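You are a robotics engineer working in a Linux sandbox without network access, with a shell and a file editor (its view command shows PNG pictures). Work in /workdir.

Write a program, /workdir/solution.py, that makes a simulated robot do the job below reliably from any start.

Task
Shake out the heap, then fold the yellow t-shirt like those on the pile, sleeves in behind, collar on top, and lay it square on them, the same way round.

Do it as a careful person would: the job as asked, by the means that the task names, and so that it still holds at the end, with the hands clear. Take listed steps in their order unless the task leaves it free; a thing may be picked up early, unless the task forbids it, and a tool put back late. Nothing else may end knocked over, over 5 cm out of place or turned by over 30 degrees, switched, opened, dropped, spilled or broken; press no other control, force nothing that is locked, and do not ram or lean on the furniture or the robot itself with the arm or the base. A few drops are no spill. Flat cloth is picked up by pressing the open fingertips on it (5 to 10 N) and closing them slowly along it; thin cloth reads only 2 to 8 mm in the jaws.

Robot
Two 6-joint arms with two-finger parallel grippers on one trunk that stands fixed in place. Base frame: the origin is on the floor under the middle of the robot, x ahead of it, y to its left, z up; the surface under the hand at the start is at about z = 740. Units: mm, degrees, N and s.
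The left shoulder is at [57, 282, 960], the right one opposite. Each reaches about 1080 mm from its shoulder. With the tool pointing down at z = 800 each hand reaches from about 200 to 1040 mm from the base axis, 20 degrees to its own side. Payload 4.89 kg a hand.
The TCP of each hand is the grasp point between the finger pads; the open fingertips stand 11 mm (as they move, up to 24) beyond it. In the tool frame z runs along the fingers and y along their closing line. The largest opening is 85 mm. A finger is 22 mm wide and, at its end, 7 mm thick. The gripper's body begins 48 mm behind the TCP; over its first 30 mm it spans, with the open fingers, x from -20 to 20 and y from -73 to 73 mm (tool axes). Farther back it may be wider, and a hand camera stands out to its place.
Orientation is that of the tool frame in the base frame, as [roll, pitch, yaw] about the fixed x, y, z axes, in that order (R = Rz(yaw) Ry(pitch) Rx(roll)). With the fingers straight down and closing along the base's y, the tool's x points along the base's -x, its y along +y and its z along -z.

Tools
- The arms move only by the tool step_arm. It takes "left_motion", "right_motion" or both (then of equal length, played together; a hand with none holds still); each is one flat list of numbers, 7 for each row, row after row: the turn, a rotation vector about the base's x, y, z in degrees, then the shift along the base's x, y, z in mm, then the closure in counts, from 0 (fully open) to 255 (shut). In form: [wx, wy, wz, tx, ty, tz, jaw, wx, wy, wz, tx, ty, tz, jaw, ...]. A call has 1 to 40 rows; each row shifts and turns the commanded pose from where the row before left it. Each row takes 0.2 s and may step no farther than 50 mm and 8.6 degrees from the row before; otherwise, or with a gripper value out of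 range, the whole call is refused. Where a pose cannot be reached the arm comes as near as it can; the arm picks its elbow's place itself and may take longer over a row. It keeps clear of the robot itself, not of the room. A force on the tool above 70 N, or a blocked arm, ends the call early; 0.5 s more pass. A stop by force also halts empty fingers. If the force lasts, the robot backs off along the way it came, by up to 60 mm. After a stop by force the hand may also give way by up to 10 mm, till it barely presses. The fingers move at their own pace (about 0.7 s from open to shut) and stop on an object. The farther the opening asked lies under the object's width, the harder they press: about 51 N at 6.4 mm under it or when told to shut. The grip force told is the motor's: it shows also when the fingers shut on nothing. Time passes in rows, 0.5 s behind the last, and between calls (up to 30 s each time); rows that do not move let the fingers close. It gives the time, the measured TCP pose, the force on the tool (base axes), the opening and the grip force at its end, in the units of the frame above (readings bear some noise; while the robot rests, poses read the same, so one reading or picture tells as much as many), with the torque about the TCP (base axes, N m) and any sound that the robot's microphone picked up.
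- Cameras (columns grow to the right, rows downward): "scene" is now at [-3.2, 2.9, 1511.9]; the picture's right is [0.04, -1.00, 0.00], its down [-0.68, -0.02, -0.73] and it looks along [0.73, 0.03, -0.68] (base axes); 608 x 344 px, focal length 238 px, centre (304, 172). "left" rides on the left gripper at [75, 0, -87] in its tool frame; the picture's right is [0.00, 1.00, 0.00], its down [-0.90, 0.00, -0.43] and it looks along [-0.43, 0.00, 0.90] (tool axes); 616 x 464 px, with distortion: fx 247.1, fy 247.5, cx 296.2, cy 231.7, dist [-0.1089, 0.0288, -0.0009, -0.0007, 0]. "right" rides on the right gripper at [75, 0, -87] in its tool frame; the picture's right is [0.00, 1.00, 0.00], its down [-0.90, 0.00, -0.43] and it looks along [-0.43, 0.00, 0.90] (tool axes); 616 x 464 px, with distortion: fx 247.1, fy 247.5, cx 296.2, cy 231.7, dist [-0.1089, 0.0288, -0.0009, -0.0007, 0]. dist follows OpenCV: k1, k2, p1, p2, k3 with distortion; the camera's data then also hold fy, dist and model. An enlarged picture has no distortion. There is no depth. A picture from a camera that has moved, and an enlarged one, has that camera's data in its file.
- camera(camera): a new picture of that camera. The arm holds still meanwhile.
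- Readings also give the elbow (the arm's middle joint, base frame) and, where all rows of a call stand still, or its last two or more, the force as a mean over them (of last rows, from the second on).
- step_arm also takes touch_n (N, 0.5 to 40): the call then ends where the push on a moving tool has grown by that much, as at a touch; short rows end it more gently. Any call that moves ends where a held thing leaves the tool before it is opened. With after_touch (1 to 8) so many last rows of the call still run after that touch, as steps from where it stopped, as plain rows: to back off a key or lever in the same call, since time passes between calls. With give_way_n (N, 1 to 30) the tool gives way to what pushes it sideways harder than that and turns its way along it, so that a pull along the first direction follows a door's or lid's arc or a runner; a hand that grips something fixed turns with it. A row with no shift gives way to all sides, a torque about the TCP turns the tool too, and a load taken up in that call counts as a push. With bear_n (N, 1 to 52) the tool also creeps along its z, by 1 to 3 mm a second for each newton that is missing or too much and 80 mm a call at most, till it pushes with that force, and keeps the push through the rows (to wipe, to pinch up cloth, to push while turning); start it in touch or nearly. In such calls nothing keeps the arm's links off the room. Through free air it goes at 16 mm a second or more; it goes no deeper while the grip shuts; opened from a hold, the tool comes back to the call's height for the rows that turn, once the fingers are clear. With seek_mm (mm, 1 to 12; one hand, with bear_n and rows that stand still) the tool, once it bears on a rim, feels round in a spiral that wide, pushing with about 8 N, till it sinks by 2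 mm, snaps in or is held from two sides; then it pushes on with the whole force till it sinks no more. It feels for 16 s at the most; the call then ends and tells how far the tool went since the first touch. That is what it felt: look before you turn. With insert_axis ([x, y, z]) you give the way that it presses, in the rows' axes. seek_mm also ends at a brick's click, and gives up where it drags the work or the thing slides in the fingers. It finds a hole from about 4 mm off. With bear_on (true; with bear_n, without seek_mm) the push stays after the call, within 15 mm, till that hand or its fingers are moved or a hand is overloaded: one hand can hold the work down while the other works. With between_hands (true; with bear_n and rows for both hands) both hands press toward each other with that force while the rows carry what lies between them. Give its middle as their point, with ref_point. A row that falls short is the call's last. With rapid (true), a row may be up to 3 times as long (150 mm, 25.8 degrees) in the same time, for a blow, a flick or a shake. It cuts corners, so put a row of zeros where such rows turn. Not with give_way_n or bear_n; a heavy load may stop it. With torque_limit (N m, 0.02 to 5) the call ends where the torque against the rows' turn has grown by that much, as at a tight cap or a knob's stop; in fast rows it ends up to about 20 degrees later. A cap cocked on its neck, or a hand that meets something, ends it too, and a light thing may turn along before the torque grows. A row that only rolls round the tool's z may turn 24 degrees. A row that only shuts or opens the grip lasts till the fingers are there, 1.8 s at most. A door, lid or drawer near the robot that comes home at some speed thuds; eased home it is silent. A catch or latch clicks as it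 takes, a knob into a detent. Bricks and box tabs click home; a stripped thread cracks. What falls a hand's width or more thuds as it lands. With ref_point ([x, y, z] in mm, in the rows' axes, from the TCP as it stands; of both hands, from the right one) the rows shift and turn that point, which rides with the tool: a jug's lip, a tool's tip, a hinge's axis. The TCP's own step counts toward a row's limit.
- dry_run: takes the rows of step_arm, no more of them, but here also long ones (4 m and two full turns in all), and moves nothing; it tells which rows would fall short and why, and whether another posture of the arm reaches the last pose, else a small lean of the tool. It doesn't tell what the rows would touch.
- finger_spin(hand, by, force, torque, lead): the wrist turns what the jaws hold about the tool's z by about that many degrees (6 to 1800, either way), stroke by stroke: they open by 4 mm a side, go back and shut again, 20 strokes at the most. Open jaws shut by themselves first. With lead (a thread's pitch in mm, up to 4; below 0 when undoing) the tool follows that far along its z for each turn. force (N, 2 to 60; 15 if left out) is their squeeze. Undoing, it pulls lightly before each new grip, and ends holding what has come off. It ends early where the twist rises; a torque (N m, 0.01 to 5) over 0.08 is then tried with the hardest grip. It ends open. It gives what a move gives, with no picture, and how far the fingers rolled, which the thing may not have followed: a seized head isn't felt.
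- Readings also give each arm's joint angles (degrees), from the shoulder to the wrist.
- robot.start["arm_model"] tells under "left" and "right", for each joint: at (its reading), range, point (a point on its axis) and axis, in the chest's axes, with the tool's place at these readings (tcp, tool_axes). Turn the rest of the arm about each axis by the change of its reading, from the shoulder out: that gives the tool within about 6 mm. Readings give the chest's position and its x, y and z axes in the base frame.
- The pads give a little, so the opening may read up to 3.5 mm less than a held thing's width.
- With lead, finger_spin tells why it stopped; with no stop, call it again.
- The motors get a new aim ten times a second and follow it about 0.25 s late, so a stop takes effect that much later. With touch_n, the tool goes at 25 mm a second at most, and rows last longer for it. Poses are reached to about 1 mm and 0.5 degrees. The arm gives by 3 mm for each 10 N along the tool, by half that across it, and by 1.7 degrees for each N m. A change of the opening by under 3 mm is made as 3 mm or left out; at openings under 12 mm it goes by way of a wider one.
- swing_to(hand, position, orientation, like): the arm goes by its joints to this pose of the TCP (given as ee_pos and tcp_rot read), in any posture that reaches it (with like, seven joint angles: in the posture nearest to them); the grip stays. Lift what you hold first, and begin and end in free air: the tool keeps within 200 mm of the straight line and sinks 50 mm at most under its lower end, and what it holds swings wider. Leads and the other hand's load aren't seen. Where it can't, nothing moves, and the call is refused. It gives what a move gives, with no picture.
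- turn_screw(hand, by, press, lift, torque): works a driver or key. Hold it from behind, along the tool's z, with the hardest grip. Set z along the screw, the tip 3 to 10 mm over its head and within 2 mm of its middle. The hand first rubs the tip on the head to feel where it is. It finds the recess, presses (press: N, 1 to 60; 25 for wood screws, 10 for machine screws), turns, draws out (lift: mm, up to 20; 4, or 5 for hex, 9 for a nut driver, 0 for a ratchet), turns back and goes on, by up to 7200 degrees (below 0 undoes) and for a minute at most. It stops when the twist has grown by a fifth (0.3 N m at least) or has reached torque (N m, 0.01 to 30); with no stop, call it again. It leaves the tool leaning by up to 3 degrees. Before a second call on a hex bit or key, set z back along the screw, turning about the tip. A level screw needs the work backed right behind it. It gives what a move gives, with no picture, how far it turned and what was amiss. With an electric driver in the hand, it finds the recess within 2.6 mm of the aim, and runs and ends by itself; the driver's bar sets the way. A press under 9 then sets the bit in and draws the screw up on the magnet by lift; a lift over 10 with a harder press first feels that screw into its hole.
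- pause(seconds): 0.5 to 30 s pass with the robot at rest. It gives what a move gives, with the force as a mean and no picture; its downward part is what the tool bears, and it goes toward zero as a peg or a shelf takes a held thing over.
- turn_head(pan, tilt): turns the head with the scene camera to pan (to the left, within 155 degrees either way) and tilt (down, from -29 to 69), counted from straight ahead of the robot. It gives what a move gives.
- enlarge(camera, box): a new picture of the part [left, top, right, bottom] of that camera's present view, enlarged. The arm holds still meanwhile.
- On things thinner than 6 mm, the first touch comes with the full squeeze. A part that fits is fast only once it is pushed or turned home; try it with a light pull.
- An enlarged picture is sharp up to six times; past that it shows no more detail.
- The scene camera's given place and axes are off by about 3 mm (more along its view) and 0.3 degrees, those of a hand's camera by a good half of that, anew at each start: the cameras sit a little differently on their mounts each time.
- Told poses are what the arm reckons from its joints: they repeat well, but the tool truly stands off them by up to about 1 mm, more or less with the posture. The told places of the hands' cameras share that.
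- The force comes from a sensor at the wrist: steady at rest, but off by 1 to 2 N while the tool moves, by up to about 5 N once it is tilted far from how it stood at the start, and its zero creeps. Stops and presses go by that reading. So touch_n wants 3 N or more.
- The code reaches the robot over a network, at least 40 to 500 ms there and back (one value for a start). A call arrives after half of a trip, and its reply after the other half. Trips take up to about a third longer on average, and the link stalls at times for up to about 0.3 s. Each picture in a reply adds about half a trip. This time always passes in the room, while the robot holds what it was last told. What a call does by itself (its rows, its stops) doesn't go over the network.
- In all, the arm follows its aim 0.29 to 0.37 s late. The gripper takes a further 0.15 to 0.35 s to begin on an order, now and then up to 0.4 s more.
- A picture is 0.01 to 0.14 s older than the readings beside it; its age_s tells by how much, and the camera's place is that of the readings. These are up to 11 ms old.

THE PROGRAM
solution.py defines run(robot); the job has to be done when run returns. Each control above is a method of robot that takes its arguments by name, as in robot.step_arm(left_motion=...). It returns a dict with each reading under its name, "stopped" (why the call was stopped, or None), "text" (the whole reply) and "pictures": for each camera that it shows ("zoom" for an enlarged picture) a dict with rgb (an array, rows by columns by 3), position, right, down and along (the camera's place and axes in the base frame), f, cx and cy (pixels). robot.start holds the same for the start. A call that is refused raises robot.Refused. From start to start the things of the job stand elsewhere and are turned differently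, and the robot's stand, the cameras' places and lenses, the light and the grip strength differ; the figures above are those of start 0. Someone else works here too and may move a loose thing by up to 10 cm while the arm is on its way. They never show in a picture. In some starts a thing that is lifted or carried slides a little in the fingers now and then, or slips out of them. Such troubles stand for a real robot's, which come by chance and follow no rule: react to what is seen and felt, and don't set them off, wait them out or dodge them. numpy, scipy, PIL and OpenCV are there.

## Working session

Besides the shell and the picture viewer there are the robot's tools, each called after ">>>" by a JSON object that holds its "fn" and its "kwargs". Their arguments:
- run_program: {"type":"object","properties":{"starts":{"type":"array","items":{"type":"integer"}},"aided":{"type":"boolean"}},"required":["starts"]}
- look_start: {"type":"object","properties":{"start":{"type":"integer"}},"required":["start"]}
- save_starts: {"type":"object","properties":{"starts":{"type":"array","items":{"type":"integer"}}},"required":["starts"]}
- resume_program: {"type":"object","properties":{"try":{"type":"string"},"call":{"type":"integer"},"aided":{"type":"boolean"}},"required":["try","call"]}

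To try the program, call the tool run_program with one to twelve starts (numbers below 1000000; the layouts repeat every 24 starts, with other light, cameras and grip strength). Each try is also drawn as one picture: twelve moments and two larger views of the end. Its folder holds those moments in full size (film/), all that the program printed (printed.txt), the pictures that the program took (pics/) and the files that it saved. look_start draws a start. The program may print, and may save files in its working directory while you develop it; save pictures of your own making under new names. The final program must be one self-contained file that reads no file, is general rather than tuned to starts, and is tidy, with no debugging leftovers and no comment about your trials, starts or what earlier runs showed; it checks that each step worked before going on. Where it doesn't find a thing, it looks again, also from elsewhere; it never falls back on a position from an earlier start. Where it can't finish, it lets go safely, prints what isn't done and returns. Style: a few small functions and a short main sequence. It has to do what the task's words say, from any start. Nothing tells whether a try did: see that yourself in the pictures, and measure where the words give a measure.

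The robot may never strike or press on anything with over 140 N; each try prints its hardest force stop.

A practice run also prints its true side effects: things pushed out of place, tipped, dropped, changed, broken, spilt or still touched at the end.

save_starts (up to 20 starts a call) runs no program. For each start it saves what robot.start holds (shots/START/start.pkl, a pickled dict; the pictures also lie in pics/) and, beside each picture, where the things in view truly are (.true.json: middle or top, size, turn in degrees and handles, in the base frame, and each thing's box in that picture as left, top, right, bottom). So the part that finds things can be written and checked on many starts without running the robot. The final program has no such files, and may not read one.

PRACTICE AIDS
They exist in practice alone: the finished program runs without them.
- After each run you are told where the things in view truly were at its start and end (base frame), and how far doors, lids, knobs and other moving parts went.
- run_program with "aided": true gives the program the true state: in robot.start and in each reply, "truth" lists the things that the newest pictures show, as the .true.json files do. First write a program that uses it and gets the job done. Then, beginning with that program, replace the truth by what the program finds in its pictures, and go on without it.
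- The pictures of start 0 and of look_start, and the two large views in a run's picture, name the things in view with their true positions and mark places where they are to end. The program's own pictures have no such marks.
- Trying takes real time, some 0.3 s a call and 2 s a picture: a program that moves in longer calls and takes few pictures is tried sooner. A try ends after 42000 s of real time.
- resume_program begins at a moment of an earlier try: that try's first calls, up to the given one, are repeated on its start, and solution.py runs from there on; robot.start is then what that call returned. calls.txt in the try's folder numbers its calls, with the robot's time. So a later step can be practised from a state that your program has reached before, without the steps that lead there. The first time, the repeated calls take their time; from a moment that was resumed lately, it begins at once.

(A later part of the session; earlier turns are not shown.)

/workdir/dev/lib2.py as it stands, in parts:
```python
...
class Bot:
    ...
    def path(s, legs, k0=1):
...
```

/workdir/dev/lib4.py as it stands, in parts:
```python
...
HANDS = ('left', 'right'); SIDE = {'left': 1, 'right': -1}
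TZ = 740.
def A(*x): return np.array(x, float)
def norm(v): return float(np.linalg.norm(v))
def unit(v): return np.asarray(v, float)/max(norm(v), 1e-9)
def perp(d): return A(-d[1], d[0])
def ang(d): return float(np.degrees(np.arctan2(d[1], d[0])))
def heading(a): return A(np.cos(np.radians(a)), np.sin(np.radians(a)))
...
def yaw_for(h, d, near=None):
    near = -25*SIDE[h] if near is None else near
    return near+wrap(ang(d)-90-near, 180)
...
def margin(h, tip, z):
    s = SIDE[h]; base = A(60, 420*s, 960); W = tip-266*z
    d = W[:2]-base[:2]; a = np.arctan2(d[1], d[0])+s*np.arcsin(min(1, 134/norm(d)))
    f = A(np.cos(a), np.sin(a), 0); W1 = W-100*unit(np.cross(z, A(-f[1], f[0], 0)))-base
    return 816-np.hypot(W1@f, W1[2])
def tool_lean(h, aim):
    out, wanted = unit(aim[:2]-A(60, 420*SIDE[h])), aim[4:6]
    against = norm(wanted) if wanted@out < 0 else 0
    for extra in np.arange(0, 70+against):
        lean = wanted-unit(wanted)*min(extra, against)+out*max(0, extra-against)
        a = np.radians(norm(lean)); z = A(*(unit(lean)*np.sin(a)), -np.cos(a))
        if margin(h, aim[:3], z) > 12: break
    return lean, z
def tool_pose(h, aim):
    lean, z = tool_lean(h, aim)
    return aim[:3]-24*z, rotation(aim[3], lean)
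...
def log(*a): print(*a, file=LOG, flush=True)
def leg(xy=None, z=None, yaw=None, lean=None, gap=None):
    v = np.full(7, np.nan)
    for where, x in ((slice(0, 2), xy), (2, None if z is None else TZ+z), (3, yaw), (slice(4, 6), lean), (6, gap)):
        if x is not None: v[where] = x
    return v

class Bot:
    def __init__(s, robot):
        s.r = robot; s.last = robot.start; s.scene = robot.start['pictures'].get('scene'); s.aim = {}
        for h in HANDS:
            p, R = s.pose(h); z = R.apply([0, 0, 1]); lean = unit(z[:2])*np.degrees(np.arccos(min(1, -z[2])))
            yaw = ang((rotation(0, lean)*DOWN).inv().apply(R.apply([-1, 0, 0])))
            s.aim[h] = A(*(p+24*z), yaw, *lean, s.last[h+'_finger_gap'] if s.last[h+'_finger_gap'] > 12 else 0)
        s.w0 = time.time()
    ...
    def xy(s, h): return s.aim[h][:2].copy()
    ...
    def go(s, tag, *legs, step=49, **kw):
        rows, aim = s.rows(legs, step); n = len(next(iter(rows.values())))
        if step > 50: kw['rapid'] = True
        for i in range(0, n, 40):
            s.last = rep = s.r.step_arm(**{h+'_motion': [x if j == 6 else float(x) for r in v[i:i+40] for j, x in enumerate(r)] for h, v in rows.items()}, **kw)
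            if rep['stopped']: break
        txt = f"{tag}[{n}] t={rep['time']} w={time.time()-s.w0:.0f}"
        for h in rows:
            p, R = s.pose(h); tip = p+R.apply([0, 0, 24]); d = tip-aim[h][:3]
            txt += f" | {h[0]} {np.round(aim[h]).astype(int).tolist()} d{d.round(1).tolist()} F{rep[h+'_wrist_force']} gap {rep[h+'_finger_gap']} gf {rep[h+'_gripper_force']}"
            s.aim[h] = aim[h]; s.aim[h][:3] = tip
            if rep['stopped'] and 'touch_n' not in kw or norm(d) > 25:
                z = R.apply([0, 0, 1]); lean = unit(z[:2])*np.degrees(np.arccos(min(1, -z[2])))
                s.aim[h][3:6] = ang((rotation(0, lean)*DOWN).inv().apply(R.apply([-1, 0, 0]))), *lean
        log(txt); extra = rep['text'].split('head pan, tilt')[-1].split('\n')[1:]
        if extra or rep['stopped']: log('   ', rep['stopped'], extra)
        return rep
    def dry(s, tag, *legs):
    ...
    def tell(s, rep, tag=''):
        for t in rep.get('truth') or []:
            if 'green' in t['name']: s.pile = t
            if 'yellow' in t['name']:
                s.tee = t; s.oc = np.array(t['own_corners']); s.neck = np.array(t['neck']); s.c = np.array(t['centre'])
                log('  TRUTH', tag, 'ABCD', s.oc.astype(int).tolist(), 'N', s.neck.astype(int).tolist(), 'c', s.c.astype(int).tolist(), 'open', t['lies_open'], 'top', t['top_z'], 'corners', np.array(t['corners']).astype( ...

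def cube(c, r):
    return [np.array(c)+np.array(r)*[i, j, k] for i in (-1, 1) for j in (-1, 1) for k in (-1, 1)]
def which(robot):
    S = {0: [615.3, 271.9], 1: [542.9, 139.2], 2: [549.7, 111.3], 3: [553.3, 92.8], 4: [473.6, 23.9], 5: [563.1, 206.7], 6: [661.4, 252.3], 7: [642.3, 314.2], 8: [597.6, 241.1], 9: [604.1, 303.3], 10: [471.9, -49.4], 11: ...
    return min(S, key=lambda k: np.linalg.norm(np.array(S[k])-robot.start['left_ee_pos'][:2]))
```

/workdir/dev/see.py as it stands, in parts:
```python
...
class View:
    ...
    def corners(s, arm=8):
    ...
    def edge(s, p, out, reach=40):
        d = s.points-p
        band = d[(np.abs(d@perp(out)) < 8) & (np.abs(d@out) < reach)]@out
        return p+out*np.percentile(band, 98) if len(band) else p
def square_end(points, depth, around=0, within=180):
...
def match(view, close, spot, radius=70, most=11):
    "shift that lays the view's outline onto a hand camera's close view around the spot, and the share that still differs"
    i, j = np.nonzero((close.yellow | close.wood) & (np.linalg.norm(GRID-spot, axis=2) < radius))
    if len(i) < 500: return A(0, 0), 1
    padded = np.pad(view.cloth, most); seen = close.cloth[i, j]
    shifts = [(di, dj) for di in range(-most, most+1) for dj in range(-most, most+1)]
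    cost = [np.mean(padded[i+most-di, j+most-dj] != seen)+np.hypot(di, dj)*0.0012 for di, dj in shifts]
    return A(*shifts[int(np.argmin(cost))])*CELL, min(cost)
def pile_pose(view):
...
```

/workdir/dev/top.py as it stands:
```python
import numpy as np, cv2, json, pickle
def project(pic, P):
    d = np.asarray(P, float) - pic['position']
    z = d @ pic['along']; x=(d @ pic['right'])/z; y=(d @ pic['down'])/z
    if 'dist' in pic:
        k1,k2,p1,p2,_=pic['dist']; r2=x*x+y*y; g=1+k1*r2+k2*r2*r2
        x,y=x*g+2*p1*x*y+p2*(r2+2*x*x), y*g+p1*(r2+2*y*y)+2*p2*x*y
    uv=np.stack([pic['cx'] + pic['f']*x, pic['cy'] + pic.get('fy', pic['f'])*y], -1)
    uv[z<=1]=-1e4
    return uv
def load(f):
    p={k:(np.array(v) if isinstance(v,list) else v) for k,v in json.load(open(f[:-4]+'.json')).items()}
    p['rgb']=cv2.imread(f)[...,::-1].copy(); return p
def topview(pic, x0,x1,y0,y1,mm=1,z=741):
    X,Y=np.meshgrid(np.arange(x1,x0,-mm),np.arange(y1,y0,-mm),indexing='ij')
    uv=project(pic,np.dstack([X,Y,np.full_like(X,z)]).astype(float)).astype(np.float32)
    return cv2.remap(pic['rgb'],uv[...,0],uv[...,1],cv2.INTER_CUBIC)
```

View /workdir/dev/s.png

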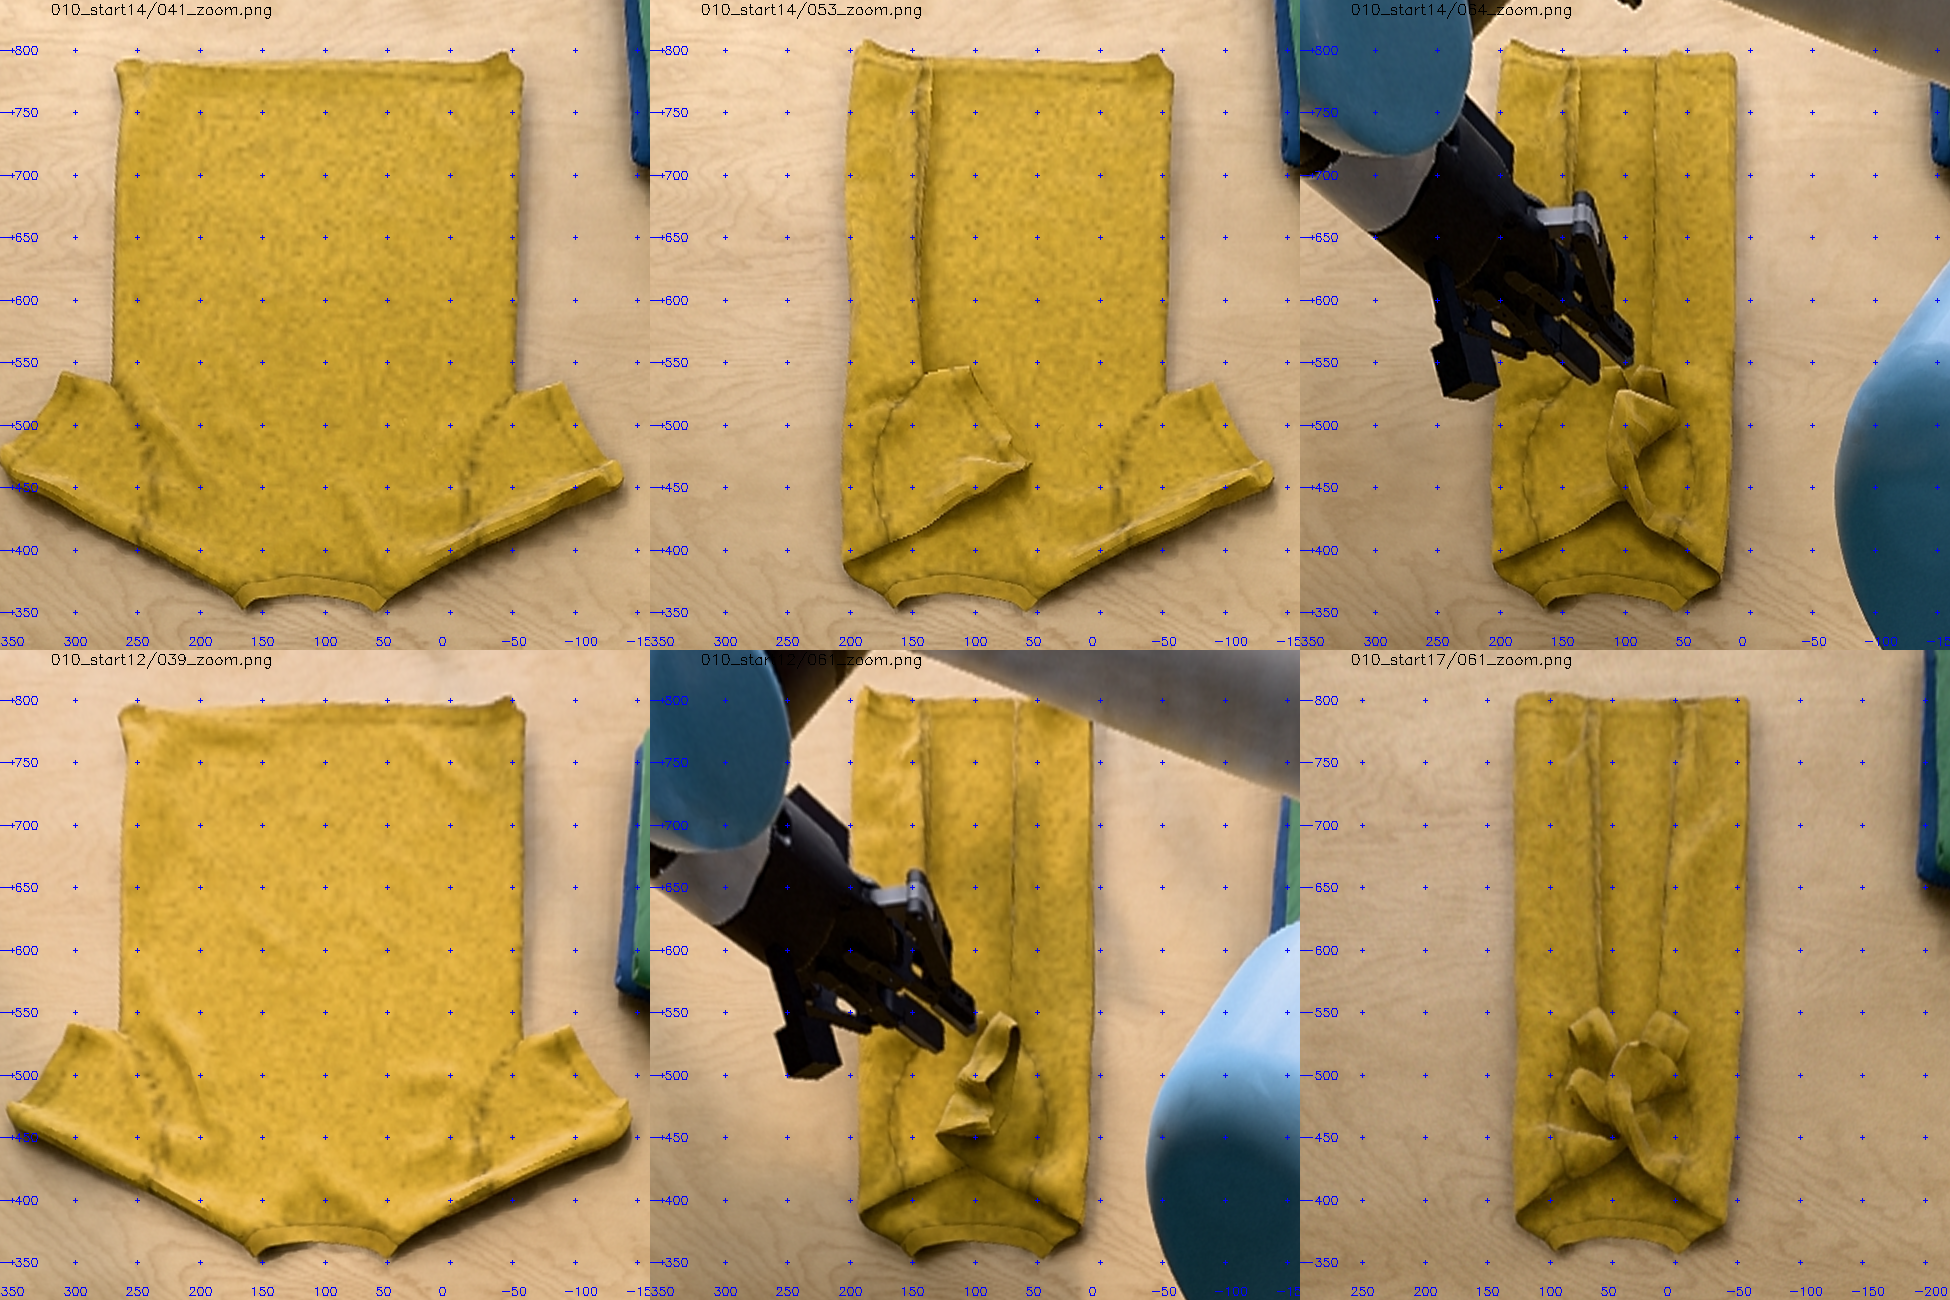

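```bash
cd /workdir; for s in 23 10 14 20; do echo == $s; python - <<E
import re
for L in open('runs/010_start$s/log.txt'):
    ds=[eval(m) for m in re.findall(r' d(\[[^\]]*\])',L)]
    if any(max(map(abs,d))>6 for d in ds) and not L.startswith(('stretch','touch')) or 'blocked' in L: print(L[:300].rstrip())
E
done; grep -h "^stretch" runs/010*/log.txt | cut -c1-230; grep -h "'filled'" runs/010*/log.txt | cut -c1-330
```

```text
== 23
away[7] t=110.0 w=1965 | l [430, 470, 1000, 0, 0, 0, 28] d[-81.6, -292.5, -122.7] F[-0.3, -0.7, 0.3] gap 28.0 gf 0.0 | r [430, -470, 1000, 0, 0, 0, 28] d[-77.8, 387.1, -109.4] F[-1.8, 2.2, -0.1] gap 28.0 gf 0.0
== 10
fold[10] t=104.1 w=1570 | l [752, -48, 756, -7, -6, -50, 0] d[-1.4, -8.0, 15.7] F[-0.6, 0.5, 0.0] gap 2.4 gf 48.3 | r [472, 81, 756, -7, -6, -50, 0] d[-4.5, -31.8, 58.9] F[0.2, 0.6, -0.1] gap 1.9 gf 48.9
open[1] t=106.0 w=1601 | l [751, -56, 778, -7, -6, -50, 24] d[-0.3, -0.5, -6.6] F[-0.2, 0.8, -0.3] gap 24.3 gf 0.0 | r [467, 49, 821, -7, -5, -42, 24] d[0.0, 0.0, -5.5] F[0.7, 0.7, -0.3] gap 24.0 gf 0.0
away[7] t=107.3 w=1608 | l [430, 470, 1000, 0, 0, 0, 24] d[324.3, -499.3, -198.7] F[-0.2, 0.0, -0.2] gap 24.3 gf 0.1 | r [430, -470, 1000, 0, 0, 0, 24] d[37.7, 521.1, -182.0] F[0.4, 1.3, 0.1] gap 24.0 gf 0.0
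over[5] t=109.7 w=1616 | l [774, 52, 840, -104, 0, 0, 36] d[-12.4, -48.6, -22.7] F[0.0, 0.3, -0.5] gap 36.5 gf 0.0 | r [755, -75, 840, 76, 0, 0, 36] d[-114.6, 49.7, -8.6] F[-0.1, -0.2, -0.2] gap 35.9 gf 0.0
away[7] t=124.2 w=1903 | l [430, 470, 1000, 0, 0, 0, 28] d[-58.0, -320.2, -162.9] F[-0.3, 1.2, -0.6] gap 28.1 gf 0.1 | r [430, -470, 1000, 0, 0, 0, 28] d[-102.4, 497.1, -137.3] F[1.6, 2.0, 0.3] gap 28.4 gf 0.0
== 14
fold[12] t=91.7 w=1519 | l [781, 61, 756, -2, -2, -50, 0] d[-0.5, -20.4, 26.7] F[1.8, 1.2, 0.5] gap 2.3 gf 47.7 | r [478, 170, 756, -2, -2, -50, 0] d[-3.3, -85.0, 88.3] F[0.5, -0.1, -0.2] gap 1.9 gf 47.4
away[8] t=94.7 w=1565 | l [430, 470, 1000, 0, 0, 0, 24] d[350.3, -407.5, -184.9] F[1.3, 0.5, -0.3] gap 24.3 gf 0.1 | r [430, -470, 1000, 0, 0, 0, 24] d[44.6, 559.3, -145.0] F[-0.6, -0.1, -0.8] gap 23.9 gf 0.0
== 20
stretch[8] t=28.8 w=492 | l [620, 300, 1190, -90, 0, 0, 0] d[0.8, -37.5, 0.1] F[-0.3, -2.5, -0.7] gap 1.9 gf 48.4 | r [620, -300, 1190, 90, 0, 0, 0] d[-0.6, 38.0, -1.0] F[0.1, 3.0, 0.1] gap 1.9 gf 49.2
stretch[8] t=72.8 w=1170 | l [483, 304, 752, -2, 0, 0, 0] d[-1.6, -40.4, 6.8] F[-0.1, -2.5, -0.4] gap 1.9 gf 48.8 | r [454, -289, 752, -2, 0, 0, 0] d[1.7, 40.6, 6.1] F[0.1, 3.0, -0.4] gap 2.4 gf 48.7
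stretch[9] t=20.7 w=431 | l [620, 400, 1190, -9, 0, 0, 0] d[0.3, -40.0, -0.4] F[0.0, -2.1, 0.4] gap 1.5 gf 58.8 | r [620, -200, 1190, -13, 0, 0, 0] d[-0.2, 40.3, -1.4] F[-0.6, 2.2, -0.2] gap 2.0 gf 58.7
stretch[9] t=27.2 w=552 | l [620, 400, 1190, -90, 0, 0, 0] d[-0.3, -49.0, 0.2] F[0.1, -2.2, -0.4] gap 1.9 gf 47.9 | r [620, -200, 1190, 90, 0, 0, 0] d[-0.3, 48.9, -2.2] F[-0.6, 2.3, -0.3] gap 1.9 gf 48.0
stretch[9] t=21.2 w=433 | l [620, 346, 1190, -90, 0, 0, 0] d[0.2, -39.4, -0.7] F[0.1, -2.8, -0.4] gap 1.1 gf 51.7 | r [620, -254, 1190, 90, 0, 0, 0] d[-0.0, 40.2, -1.4] F[0.8, 2.4, -0.1] gap 2.0 gf 51.9
stretch[9] t=27.9 w=484 | l [620, 304, 1190, -8, 0, 0, 0] d[1.0, -46.9, -0.3] F[-0.1, -2.4, -0.4] gap 2.0 gf 55.0 | r [620, -296, 1190, 2, 0, 0, 0] d[0.1, 47.1, -1.7] F[-0.2, 2.9, 0.0] gap 2.4 gf 55.1
stretch[9] t=21.3 w=432 | l [620, 365, 1190, 3, 0, 0, 0] d[-0.5, -46.1, 0.1] F[-0.1, -1.9, -0.2] gap 2.0 gf 51.9 | r [620, -235, 1190, -16, 0, 0, 0] d[0.5, 45.9, -2.6] F[0.1, 1.7, -0.5] gap 2.0 gf 51.4
stretch[8] t=60.5 w=1098 | l [498, 296, 752, -2, 0, 0, 0] d[-1.4, -47.2, 6.8] F[-0.5, -1.9, 0.1] gap 3.2 gf 51.7 | r [473, -166, 752, -2, 0, 0, 0] d[1.5, 47.4, 6.5] F[-0.1, 1.1, -0.4] gap 3.6 gf 51.8
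{'centre': array([ 587., -562.]), 'a': array([ 1.0000000e+00, -1.2246468e-16]), 'length': 218.0, 'width': 176.0, 'filled': [np.int64(551), np.int64(696)]}
40.39003655408109 {'centre': array([ 597.11016846, -565.24438477]), 'a': array([ 0.99920096, -0.03996806]), 'length': 214.46852111816406, 'width': 176.818603515625, 'filled': [np.int64(602), np.int64(817)]} {'name': 'folded green t-shirt', 'centre': [598.0, -563.0, 771.0], 'size': [189.0, 229.0, 21.0], 'yaw': -92.0, 'tilt': 0, '
{'centre': array([ 639.19696045, -230.05990601]), 'a': array([ 0.99875234, -0.04993759]), 'length': 221.123779296875, 'width': 176.97891235351562, 'filled': [np.int64(567), np.int64(777)]}
41.39003655408109 {'centre': array([ 651.63574219, -234.41744995]), 'a': array([ 0.99726776, -0.07387159]), 'length': 215.0404815673828, 'width': 176.55335998535156, 'filled': [np.int64(567), np.int64(795)]} {'name': 'folded green t-shirt', 'centre': [652.0, -235.0, 771.0], 'size': [189.0, 229.0, 21.0], 'yaw': -96.0, 'tilt': 0, 
{'centre': array([ 790.73895264, -230.08413696]), 'a': array([0.99778516, 0.06651901]), 'length': 217.783203125, 'width': 177.47271728515625, 'filled': [np.int64(623), np.int64(798)]}
40.26047520027044 {'centre': array([ 806.96844482, -238.8182373 ]), 'a': array([0.99813103, 0.06111006]), 'length': 216.61480712890625, 'width': 179.052490234375, 'filled': [np.int64(613), np.int64(810)]} {'name': 'folded green t-shirt', 'centre': [810.0, -240.0, 771.0], 'size': [189.0, 229.0, 21.0], 'yaw': -87.0, 'tilt': 0, 'fo
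{'centre': array([ 730., -284.]), 'a': array([ 1.0000000e+00, -1.2246468e-16]), 'length': 220.0, 'width': 176.0, 'filled': [np.int64(604), np.int64(731)]}
40.510036554081154 {'centre': array([ 741.00775146, -283.73553467]), 'a': array([ 0.99956775, -0.02939906]), 'length': 215.31863403320312, 'width': 176.27670288085938, 'filled': [np.int64(557), np.int64(807)]} {'name': 'folded green t-shirt', 'centre': [742.0, -287.0, 771.0], 'size': [189.0, 229.0, 21.0], 'yaw': -92.0, 'tilt': 0
{'centre': array([ 896.79992676, -325.59988403]), 'a': array([0.98994949, 0.14142135]), 'length': 223.4457550048828, 'width': 175.92819213867188, 'filled': [np.int64(617), np.int64(696)]}
40.22014621621303 {'centre': array([ 910.29266357, -332.69433594]), 'a': array([0.9912279 , 0.13216372]), 'length': 217.6736297607422, 'width': 178.02450561523438, 'filled': [np.int64(549), np.int64(798)]} {'name': 'folded green t-shirt', 'centre': [913.0, -329.0, 771.0], 'size': [189.0, 229.0, 21.0], 'yaw': -84.0, 'tilt': 0, 'f
{'centre': array([ 844.08624268, -264.72232056]), 'a': array([ 0.97368818, -0.22788448]), 'length': 223.1610565185547, 'width': 180.36019897460938, 'filled': [np.int64(662), np.int64(750)]}
40.29014621621306 {'centre': array([ 852.48260498, -272.68389893]), 'a': array([ 0.97898042, -0.20395423]), 'length': 217.74156188964844, 'width': 178.82708740234375, 'filled': [np.int64(562), np.int64(792)]} {'name': 'folded green t-shirt', 'centre': [855.0, -270.0, 771.0], 'size': [189.0, 229.0, 21.0], 'yaw': -103.0, 'tilt': 0
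```

```bash
cd /workdir; python - <<'E'
s=open('dev/lib4.py').read()
s=s.replace("""        if extra or rep['stopped']: log('   ', rep['stopped'], extra)
""","""        if rep['stopped'] and 'touch_n' not in kw or short: log('   !!', rep['stopped'], repr(rep['text'][:200]), extra)
""").replace("""        txt = f"{tag}[{n}] t""","""        short = False; txt = f"{tag}[{n}] t""").replace("""                z = R.apply([0, 0, 1]); lean = unit(z[:2])*np.degrees(np.arccos(min(1, -z[2])))
                s.aim[h][3:6]""","""                short = 'touch_n' not in kw; z = R.apply([0, 0, 1]); lean = unit(z[:2])*np.degrees(np.arccos(min(1, -z[2])))
                s.aim[h][3:6]""").replace("""            if rep['stopped'] and 'touch_n' not in kw or norm(d) > 25:""","""            if (rep['stopped'] or norm(d) > 25) and 'touch_n' not in kw:""")
s=s.replace("""'corners', np.array(t['corners']).astype(int).tolist(), {k: v for k, v in t.items() if k not in ('name','own_corners','neck','centre','lies_open','top_z','corners','box')} or '')""","""'corners', np.array(t['corners']).astype(int).tolist())""")
open('dev/lib4.py','w').write(s)
E
cat > dev/e6.py <<'E'
G = dict(A=dict(out=4, t0=6, t1=18, force=8), B=dict(out=4, t0=12, t1=12, force=8), C=dict(out=4, t0=0, t1=0, force=12),
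         D=dict(out=-9, t0=5, t1=15, force=9), E=dict(out=None, t0=0, t1=0, force=10), F=dict(out=4, t0=9, t1=35, force=8))
V = {7:  dict(short=18, tries='CAF', lmax=0,  twist=0, ftilt=45, stroke=0, lat=62),
     8:  dict(short=18, tries='ADF', lmax=20, twist=0, ftilt=45, stroke=1, lat=62),
     1:  dict(short=25, tries='BFA', lmax=35, twist=35, ftilt=45, stroke=0, lat=62),
     16: dict(short=28, tries='DAF', lmax=20, twist=35, ftilt=30, stroke=1, lat=62),
     3:  dict(short=12, tries='FAD', lmax=45, twist=45, ftilt=45, stroke=0, lat=62),
     22: dict(short=18, tries='EAF', lmax=35, twist=0, ftilt=45, stroke=1, lat=66)}
PARK = {h: leg([430, 470*SIDE[h]], 260, 0, [0, 0]) for h in HANDS}
STRAIGHT = dict(left=-90, right=90)
class Trouble(Exception): pass

def look(b, tag, centre, half, height=3):
    return View(b.zoom(cube([*centre, TZ], [*half, 0]), tag), height, b.offset)

def pinch(b, view, spots, deep, yaw={}, thick=2, corner=False):
    gap = deep+10
    def over(z): return {h: leg(e+u*(deep-gap/2), z, yaw_for(h, u, yaw.get(h)), [0, 0], gap) for h, (e, u) in spots.items()}
    b.go('over', over(100), step=120)
    shifts = []
    for h, (e, u) in list(spots.items()):
        close = View(b.r.camera(camera=h)['pictures'][h], rows=250)
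        if corner:
            p, w = min(close.corners(), key=lambda k: norm(k[0]-e)); log('  corner', h, e.round(), p.round(), round(ang(u)), round(ang(w)))
            spots[h] = p, unit(w+u) if corner == 2 else w
        else:
            d, cost = match(view, close, e); log('  match', h, d, round(cost, 3))
            spots[h] = e+d, u; shifts.append(d)
    if shifts: b.offset = b.offset+np.mean(shifts, 0)
    b.go('down', over(30+thick), over(thick-1))
    b.go('close', *[{h: leg(e+u*(deep-gap/2*(1-f)), gap=gap*(1-f)) for h, (e, u) in spots.items()} for f in (0, .5, 1)], bear_n=7)
    if any(b.last[h+'_finger_gap'] < 0.8 for h in spots): raise Trouble('empty')
    return spots

def grab(b, view, spots, short, out, t0, t1, force):
    deep, z0 = short+22, 0
    if out is None: deep, out, z0 = short+43, -short-7, 4
    gap = deep+out
    def at(g, z):
        w = max(g, 5); tilt = t0+(t1-t0)*((gap+7)/(w+7)-1)/((gap+7)/12-1); s = np.sin(np.radians(tilt))
        return {h: leg(e+u*(deep-w/2), z0+z+(w/2+4)*s-57+np.sqrt(57**2-(w/2-5)**2), yaw_for(h, u, STRAIGHT[h]), u*tilt, g) for h, (e, u) in spots.items()}
    b.go('over', at(gap, 100), step=120)
    for h, (e, u) in list(spots.items()):
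        close = View(b.r.camera(camera=h)['pictures'][h], rows=250); d, cost = match(view, close, e)
        spots[h] = close.edge(e+d, -u, 15), u; log('  match', h, d, round(cost, 3), e.round(), spots[h][0].round())
    b.go('down', at(gap, 35), at(gap, 2))
    b.go('press', *[at(gap, 1)]*3, bear_n=force)
    z = {h: b.aim[h][2]-at(gap, 0)[h][2] for h in spots}; log('  z', z)
    b.go('close', *[{h: l+A(0, 0, z[h]-0.3, 0, 0, 0, 0) for h, l in at(g, 0).items()} for g in (*np.linspace(gap, 14, 5), 0)], bear_n=force)
    return deep

def release(b, hands, gap=24, stroke=None, park=True):
    tilt = {h: np.radians(norm(tool_lean(h, b.aim[h])[0])) for h in hands}
    z = {h: b.aim[h][2]-TZ+gap/2*np.sin(tilt[h])*0.7 for h in hands}
    b.go('open', {h: leg(z=z[h], gap=gap) for h in hands})
    if stroke: p = {h: b.xy(h)+stroke[h]*38 for h in hands}; legs = [{h: leg(p[h], z[h]+2) for h in hands}, {h: leg(z=z[h]+70) for h in hands}]
    else:
        back = {h: -tool_lean(h, b.aim[h])[1] for h in hands}; p = {h: b.xy(h)+back[h][:2]*35 for h in hands}
        legs = [{h: leg(p[h], z[h]+back[h][2]*35+up) for h in hands} for up in (0, 50)]
    legs.append({h: leg([np.clip(p[h][0], 430, 760), p[h][1]+SIDE[h]*110], 190, lean=[0, 0]) for h in hands})
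    b.go('away', *legs, *([{h: PARK[h] for h in hands}] if park else []), step=120)

def fold(b, moves, tilt, k=0.7, zend=12, splay=0):
    P0 = {h: b.xy(h) for h in moves}; legs = []
    for f in np.arange(1, 9)/8:
        w = (1-np.cos(np.pi*f))/4+f/2
        legs.append({h: leg(P0[h]+d*w, 2+k*norm(d)*np.sqrt(max(0, w*(1-w)))+zend*min(1, 3*f), lean=(-unit(d)*tilt-A(0, SIDE[h]*splay))*f) for h, d in moves.items()})
    b.go('fold', *legs)

def run(robot):
    try: job(robot)
    except Trouble as e: print('trouble', e)

def job(robot):
    b = Bot(robot); k = which(robot); v = V[k]; log(k, v); b.tell(robot.start); b.offset = A(0, 0)
    b.go('park', PARK, step=120)
    whole = b.zoom(cube([700, -150, TZ], [330, 520, 0])); c = View(whole).points.mean(0); pile = pile_pose(View(whole, 38)); log(pile)
    Y = max(0, pile['centre'][1]+330)
    def both(x, half, z, **kw): return {h: leg([x, Y+SIDE[h]*half], z, **{a: c[h] if isinstance(c, dict) else c for a, c in kw.items()}) for h in HANDS}
    view = look(b, 'heap', c, (170, 170)); e, u = max(view.corners(), key=lambda k: k[0]@heading(115)); u = unit(view.points.mean(0)-A(25, 0)-e)
    pinch(b, view, {'left': (e, u)}, 18, corner=2); p = b.xy('left'); u = unit(view.points.mean(0)-A(25, 0)-p)
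    b.go('drag', dict(left=leg(z=40)), dict(left=leg(p-u*120, 55)), dict(left=leg(p-u*330, 35)))
    view = look(b, 'dragged', p-u*100, (260, 280)); p = b.xy('left')
    pinch(b, view, {'right': max(view.corners(), key=lambda k: norm(k[0]-p))}, 26, corner=1)
    d0 = norm(b.xy('left')-b.xy('right'))
    b.go('rise', {h: leg(z=60) for h in HANDS}, both(620, max(d0/2, 215), 450, yaw=STRAIGHT))
    b.go('stretch', dict(both(620, 300, 450), step=10), touch_n=3)
    half = norm(b.xy('left')-b.xy('right'))/2-8; log('half', half)
    b.go('shake', *[both(x, half, z) for x, z in ((620, 450), (720, 500), (620, 430), (720, 500), (620, 430), (620, 430))], step=149)
    b.go('lay', both(840, half, 400), both(450, half, 45), both(415, half, 14), step=60)
    release(b, HANDS)
    view = look(b, 'laid', (580, Y), (270, 300)); s = square_end(view.points, 150); log(s); a, l = s['a'], s['l']
    if not (290 < s['width'] < 345 and s['fill'] > 0.9 and a[0] > 0.7): raise Trouble('hem not free')
    pinch(b, view, {h: (view.edge(a*s['end']+l*(s['mid']+SIDE[h]*(s['width']/2-16)), a, 25), -a) for h in HANDS}, 22, yaw=STRAIGHT)
    half = norm(b.xy('left')-b.xy('right'))/2+3; x0 = (b.xy('left')[0]+b.xy('right')[0])/2; Lb = s['length']-22
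    up, past = 12, 30; xf = x0-Lb
    b.go('rise', both(x0-Lb*0.15, half, Lb*0.35, yaw=STRAIGHT), both(x0-Lb*0.55, half, Lb*0.8), both(xf-past, half, Lb+up))
    b.go('lay', both(xf+Lb*0.4, half, (Lb+up)*0.85), both(765, half, 45, lean=[-40, 0]), both(785, half, 11, lean=[-50, 0]))
    release(b, HANDS)
    view = look(b, 'flat', (580, Y), (270, 300)); s = square_end(view.points, 150, 0, 20); log(s)
    if s['length'] < 410: raise Trouble('not flat')
    def sleeve(side):
        t, q = view.points@s['a'], side*(view.points@s['l']-s['mid']); top = t < s['end']-s['length']/2
        far = q[top].max(); return view.edge(s['a']*t[top & (q > far-14)].mean()+s['l']*(s['mid']+side*far), side*s['l'])
    w = 92
    for side in (1, -1):
        a, l = s['a'], s['l']
        if side < 0: s['mid'] += s['width']/2-w
        P = dict(zip(HANDS[::side], (view.edge(a*(s['end']-22)+l*(s['mid']+side*155), side*l), sleeve(side))))
        pinch(b, view, {h: (P[h], -side*l) for h in P}, 22, yaw=dict(left=0, right=0))
        fold(b, {h: -side*l*2*(side*(P[h]@l-s['mid'])-w-22+2) for h in P}, 50, zend=10 if side > 0 else 13)
        release(b, HANDS)
        view = look(b, 'side', (580, Y), (270, 270)); s = square_end(view.points, 150, 0, 20); log(s)
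    a, l = s['a'], s['l']
    spots = {h: (view.edge(a*s['end']+l*(s['mid']+SIDE[h]*64), a), -a) for h in HANDS}
    top = s['end']-s['length']; t = view.points@a; mid_top = np.mean(np.percentile(view.points[(t > top+40) & (t < top+90)]@l, [1, 99])); log('mid', s['mid'], mid_top)
    pinch(b, view, spots, 26, thick=4, yaw=STRAIGHT); half = norm(b.xy('left')-b.xy('right'))/2+1
    fold(b, {h: a*(top+v['short']+22)+l*(mid_top+SIDE[h]*half)-b.xy(h) for h in HANDS}, 50, k=0.6, zend=16, splay=5)
    release(b, HANDS, 28)
    # pile
    pc = pile['centre']
    b.go('above', dict(right=leg(pc+A(0, 30), 300, 90, [0, 0], 0)), step=120)
    pic = b.r.camera(camera='right')['pictures']['right']; H = 41
    b.go('back', dict(right=PARK['right']), step=120)
    pile = pile_pose(View(pic, H-3, rows=250)); log(H, pile, b.pile['centre'], b.pile['yaw']); pc, pa = pile['centre'], pile['a']; pl = perp(pa)
    for name in v['tries']:
        view = look(b, 'half', (470, Y), (190, 200)); s = square_end(View(b.pic, 10, b.offset).points, 150, 0, 20); log(name, s); a, l = s['a'], s['l']
        t = view.points@a; mid = np.mean(np.percentile(view.points[(t > t.min()+30) & (t < t.min()+70)]@l, [1, 99]))
        spots = {h: (view.edge(a*t.min()+l*(mid+SIDE[h]*v['lat']), -a), a) for h in HANDS}
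        Lk = s['end']-np.mean([e@a for e, u in spots.values()]); log('packet', Lk, s['width'])
        deep = grab(b, view, spots, v['short'], **G[name]); Lg = Lk-deep
        half = norm(b.xy('left')-b.xy('right'))/2+2; m = (b.xy('left')+b.xy('right'))/2
        def pair(p, d, z, tilt=0, twist=0): return {h: leg(p+perp(d)*SIDE[h]*half, z, ang(d)-90*SIDE[h]+twist*(h == 'left'), -heading(ang(d)+twist*(h == 'left'))*tilt) for h in HANDS}
        b.go('lift', pair(m+a*Lg*0.04, a, Lg*0.2), pair(m+a*Lg*0.2, a, Lg*0.5))
        b.zoom(cube([*(m+a*60), 790], [110, 130, 60]), 'lifted')
        if b.neck[2] > TZ+Lg*0.5-35: break
        b.go('put back', pair(m+a*Lg*0.04, a, Lg*0.2, -25), pair(m, a, 18, -50)); release(b, HANDS, 28)
    else: raise Trouble('no grip')
    goal = pc+pa*(Lg-Lk/2+2); diag = unit(pa*(Lg-Lk/2)-pl*half)
    for delta in range(0, 300, 5):
        if norm(tool_lean('left', A(*(goal+pl*half-diag*delta), TZ+H+14, 0, 0, 0, 0))[0]) <= v['lmax']: break
    log('delta', delta, 'Lg', Lg); end = goal-diag*delta
    b.go('lift', pair(m+a*Lg*0.6, a, Lg*0.9), pair(m+a*Lg*0.8, a, Lg+H+30), pair(end-pa*(Lg+35), pa, Lg+H+30))
    b.zoom(cube([*(end-pa*Lg), 880], [130, 190, 140]), 'carried')
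    b.go('lay', pair(end-pa*(Lg-15), pa, H+Lg*0.9), pair(end-pa*35, pa, H+45, v['ftilt'], v['twist']), pair(end, pa, H+16, v['ftilt'], v['twist']))
    b.zoom(cube([*((pc+end-pa*100)/2), 790], [190, 200, 30]), 'down')
    if delta:
        release(b, ['left'], 28, stroke={'left': pa} if v['stroke'] else None)
        b.zoom(cube([*((pc+end-pa*100)/2), 790], [190, 200, 30]), 'left off')
        b.go('pull', dict(right=leg(b.xy('right')+diag*delta), step=20))
        release(b, ['right'], 28, stroke={'right': pa} if v['stroke'] else None)
    else: release(b, HANDS, 28, stroke={h: pa for h in HANDS} if v['stroke'] else None)
    b.zoom(cube([*pc, 790], [160, 160, 30]), 'end')
    b.go('above', dict(right=leg(pc+A(0, 30), 300, 90, [0, 0], 0)), step=120)
    b.r.camera(camera='right')
E
cat > dev/t6.py <<'E'
import sys, os, json, glob; sys.path[:0]=['/workdir','/workdir/dev']
os.chdir('/tmp')
from mock import *
from top import load
import solution as S, numpy as np, time
P='/workdir/runs/010_start%d/pics/%03d_zoom.png'
PIC={'heap':[(14,3)],'dragged':[(14,11)],'laid':[(14,26)],'flat':[(14,41)],'side':[(14,53),(17,61)],'half':[(17,78)]*3}
for st in S.V:
    class M(Mock):
        def enlarge(s,camera,box):
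            assert box[2]>box[0] and box[3]>box[1], box
            return dict(pictures={'zoom':s.start['pictures']['scene']},truth=s.start['truth'])
        def camera(s,camera): return {'pictures':{camera:S.LAST}}
    m=M(st); T=json.load(open(f'/workdir/shots/{st}/pics/000_scene.true.json'))['things']; m.start['truth']=T
    zoom=S.Bot.zoom; View=S.View; Q={k:list(v) for k,v in PIC.items()}
    def fake(b,pts,tag=''):
        p=zoom(b,pts,tag)
        if tag in Q: p=load(P%Q[tag].pop(0))
        if tag=='lifted' and len(Q['half'])==1: b.neck[2]=900
        b.pic=S.LAST=p; return p
    pp=S.pile_pose; g=[t for t in T if 'green' in t['name']][0]
    S.Bot.zoom=fake; S.View=lambda pic,height=3,offset=(0,0),rows=None: View(pic,height,offset); S.pile_pose=lambda v: dict(centre=S.A(*g['centre'][:2]),a=S.heading(g['yaw']+90)); t=time.time()
    S.run(m); print(st,'t',round(m.t),m.calls,round(time.time()-t,1)); S.Bot.zoom=zoom; S.View=View; S.pile_pose=pp
E
cat dev/lib4.py dev/see.py dev/e6.py > solution.py; python dev/t6.py; grep -E "^delta|^packet" /tmp/log.txt; tail -42 /tmp/log.txt | grep -v TRUTH | sed -E 's/ d\[[^]]*\] F\[[^]]*\] gap [0-9.]* gf [0-9.]*//g' | cut -c1-200
```

```text
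  REACH call 39 {'left': (1, array([354., 114., 853.]), 614, {'j1': 43, 'sh': 30, 'el': 152, 'j5': 117, 'j6': -59})}
7 t 114 59 2.4
  REACH call 39 {'left': (1, array([354., 114., 853.]), 614, {'j1': 43, 'sh': 30, 'el': 152, 'j5': 117, 'j6': -59})}
8 t 114 59 2.5
  REACH call 39 {'left': (1, array([361., 114., 853.]), 610, {'j1': 42, 'sh': 30, 'el': 151, 'j5': 116, 'j6': -60})}
1 t 117 59 2.4
  REACH call 39 {'left': (1, array([364., 114., 853.]), 609, {'j1': 41, 'sh': 30, 'el': 151, 'j5': 116, 'j6': -60})}
16 t 120 62 2.3
  REACH call 39 {'left': (2, array([374., 150., 889.]), 605, {'j1': 29, 'sh': 2, 'el': 150, 'j5': 102, 'j6': -65})}
  REACH call 56 {'left': (16, array([ 761., -358.,  799.]), -49, {'j1': 30, 'sh': 106, 'el': 0, 'j5': 40, 'j6': 31})}
  REACH call 57 {'left': (0, array([ 761., -358.,  809.]), -46, {'j1': 30, 'sh': 106, 'el': 0, 'j5': 40, 'j6': 31})}
3 t 124 62 2.2
  REACH call 39 {'left': (1, array([354., 114., 853.]), 614, {'j1': 43, 'sh': 30, 'el': 152, 'j5': 117, 'j6': -59})}
22 t 121 62 2.3
packet 219.1685195739566 187.5576236544707
packet 219.1685195739566 187.5576236544707
delta 0 Lg 179.1685195739566
packet 219.1685195739566 187.5576236544707
packet 219.1685195739566 187.5576236544707
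delta 0 Lg 179.1685195739566
packet 219.1685195739566 187.5576236544707
packet 219.1685195739566 187.5576236544707
delta 0 Lg 172.1685195739566
packet 219.1685195739566 187.5576236544707
packet 219.1685195739566 187.5576236544707
delta 60 Lg 169.1685195739566
packet 219.1685195739566 187.5576236544707
packet 219.1685195739566 187.5576236544707
delta 30 Lg 185.1685195739566
packet 216.6884261541956 187.5576236544707
packet 216.6884261541956 187.5576236544707
delta 85 Lg 176.6884261541956
back[5] t=81.8 w=1 | r [430, -470, 1000, 0, 0, 0, 0]
41 {'centre': array([ 924., -242.]), 'a': array([ 0.98480775, -0.17364818])} [924.0, -242.0, 771.0] -100.0
E {'a': array([ 0.99999679, -0.00253465]), 'l': array([0.00253465, 0.99999679]), 'mid': np.float64(39.33057062598321), 'width': np.float64(187.5576236544707), 'end': np.float64(585.0655522408281), 'le
packet 216.6884261541956 187.5576236544707
over[4] t=83.4 w=2 | l [406, 105, 842, -90, 0, 0, 36] | r [417, -27, 842, 90, 0, 0, 36]
  match left [0. 0.] 0.0 [363. 105.] [362. 105.]
  match right [0. 0.] 0.0 [374. -27.] [372. -27.]
down[3] t=84.8 w=2 | l [405, 105, 744, -90, 0, 0, 36] | r [415, -27, 744, 90, 0, 0, 36]
press[3] t=86.2 w=2 | l [405, 105, 743, -90, 0, 0, 36] | r [415, -27, 743, 90, 0, 0, 36]
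  z {'left': np.float64(1.0022522979535324), 'right': np.float64(1.0022522979535324)}
close[6] t=88.2 w=2 | l [421, 105, 745, -90, 0, 0, 0] | r [431, -27, 745, 90, 0, 0, 0]
lift[3] t=89.6 w=2 | l [457, 107, 818, -90, 0, 0, 0] | r [457, -29, 818, 90, 0, 0, 0]
put back[8] t=92.0 w=2 | l [426, 107, 758, -90, 50, 0, 0] | r [426, -29, 758, 90, 50, 0, 0]
open[1] t=93.0 w=2 | l [426, 107, 765, -90, 50, 0, 28] | r [426, -29, 765, 90, 50, 0, 28]
away[9] t=95.6 w=2 | l [430, 470, 1000, 0, 0, 0, 28] | r [430, -470, 1000, 0, 0, 0, 28]
A {'a': array([ 0.99999679, -0.00253465]), 'l': array([0.00253465, 0.99999679]), 'mid': np.float64(39.33057062598321), 'width': np.float64(187.5576236544707), 'end': np.float64(585.0655522408281), 'le
packet 216.6884261541956 187.5576236544707
over[4] t=97.2 w=2 | l [381, 105, 840, -90, 6, 0, 44] | r [392, -27, 840, 90, 6, 0, 44]
  match left [0. 0.] 0.0 [363. 105.] [362. 105.]
  match right [0. 0.] 0.0 [374. -27.] [372. -27.]
down[3] t=98.6 w=2 | l [380, 105, 742, -90, 6, 0, 44] | r [390, -27, 742, 90, 6, 0, 44]
press[3] t=100.0 w=2 | l [380, 105, 741, -90, 6, 0, 44] | r [390, -27, 741, 90, 6, 0, 44]
  z {'left': np.float64(1.0078524312606305), 'right': np.float64(1.0078524312606305)}
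close[6] t=102.0 w=2 | l [400, 105, 743, -90, 18, 0, 0] | r [410, -27, 743, 90, 18, 0, 0]
lift[5] t=103.8 w=2 | l [440, 107, 828, -90, 0, 0, 0] | r [440, -29, 828, 90, 0, 0, 0]
delta 85 Lg 176.6884261541956
lift[11] t=106.8 w=2 | l [748, -81, 988, -100, 0, 0, 0] | r [724, -215, 988, 80, 0, 0, 0]
lay[9] t=109.4 w=2 | l [956, -117, 797, -100, -44, 8, 0] | r [933, -252, 797, 80, -44, 8, 0]
open[1] t=110.4 w=2 | l [956, -117, 802, -100, -44, 8, 28]
away[11] t=113.4 w=2 | l [430, 470, 1000, 0, 0, 0, 28]
pull[5] t=115.2 w=2 | r [981, -321, 797, 80, -44, 8, 0]
open[1] t=116.2 w=2 | r [981, -321, 798, 80, -44, 8, 28]
away[9] t=118.8 w=2 | r [430, -470, 1000, 0, 0, 0, 28]
above[5] t=120.6 w=2 | r [924, -212, 1040, 90, 0, 0, 0]
```

```bash
cd /workdir; python - <<'E'
s=open('dev/lib4.py').read()
i=s.index("def tool_lean("); j=s.index("def tool_pose(")
s=s[:i]+'''def tool_lean(h, aim):
    out = unit(aim[:2]-A(60, 420*SIDE[h])); across = aim[4:6]@perp(out)
    for along in np.arange(aim[4:6]@out, 66):
        room = np.sqrt(max(0, max(55, norm(aim[4:6]))**2-along**2))
        lean = out*along+perp(out)*np.clip(across, -room, room)
        a = np.radians(norm(lean)); z = A(*(unit(lean)*np.sin(a)), -np.cos(a))
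        if margin(h, aim[:3], z) > 12: break
    return lean, z
'''+s[j:]
open('dev/lib4.py','w').write(s)
s=open('dev/e6.py').read()
s=s.replace("""        legs = [{h: leg(p[h], z[h]+back[h][2]*35+up) for h in hands} for up in (0, 50)]
""","""        legs = [{h: leg(p[h], z[h]+back[h][2]*35+up, lean=b.aim[h][4:6]*k) for h in hands} for up, k in ((0, 0.85), (50, 0.5))]
""").replace("50, k=0.6, zend=16, splay=5)","45, k=0.6, zend=16, splay=5)").replace("pair(m, a, 18, -50)","pair(m, a, 18, -40)")
open('dev/e6.py','w').write(s)
E
cat dev/lib4.py dev/see.py dev/e6.py > solution.py; python dev/t6.py
```

```text
  REACH call 39 {'left': (0, array([359., 113., 808.]), 603, {'j1': 38, 'sh': 29, 'el': 150, 'j5': 108, 'j6': -58})}
7 t 113 59 2.3
  REACH call 39 {'left': (0, array([359., 114., 808.]), 603, {'j1': 38, 'sh': 29, 'el': 150, 'j5': 108, 'j6': -58})}
8 t 113 59 2.3
1 t 115 59 2.2
16 t 119 62 2.3
  REACH call 39 {'left': (0, array([353., 114., 808.]), 607, {'j1': 39, 'sh': 29, 'el': 151, 'j5': 109, 'j6': -58})}
3 t 122 62 2.3
  REACH call 39 {'left': (0, array([359., 113., 808.]), 603, {'j1': 38, 'sh': 29, 'el': 150, 'j5': 108, 'j6': -58})}
22 t 120 62 2.4
```

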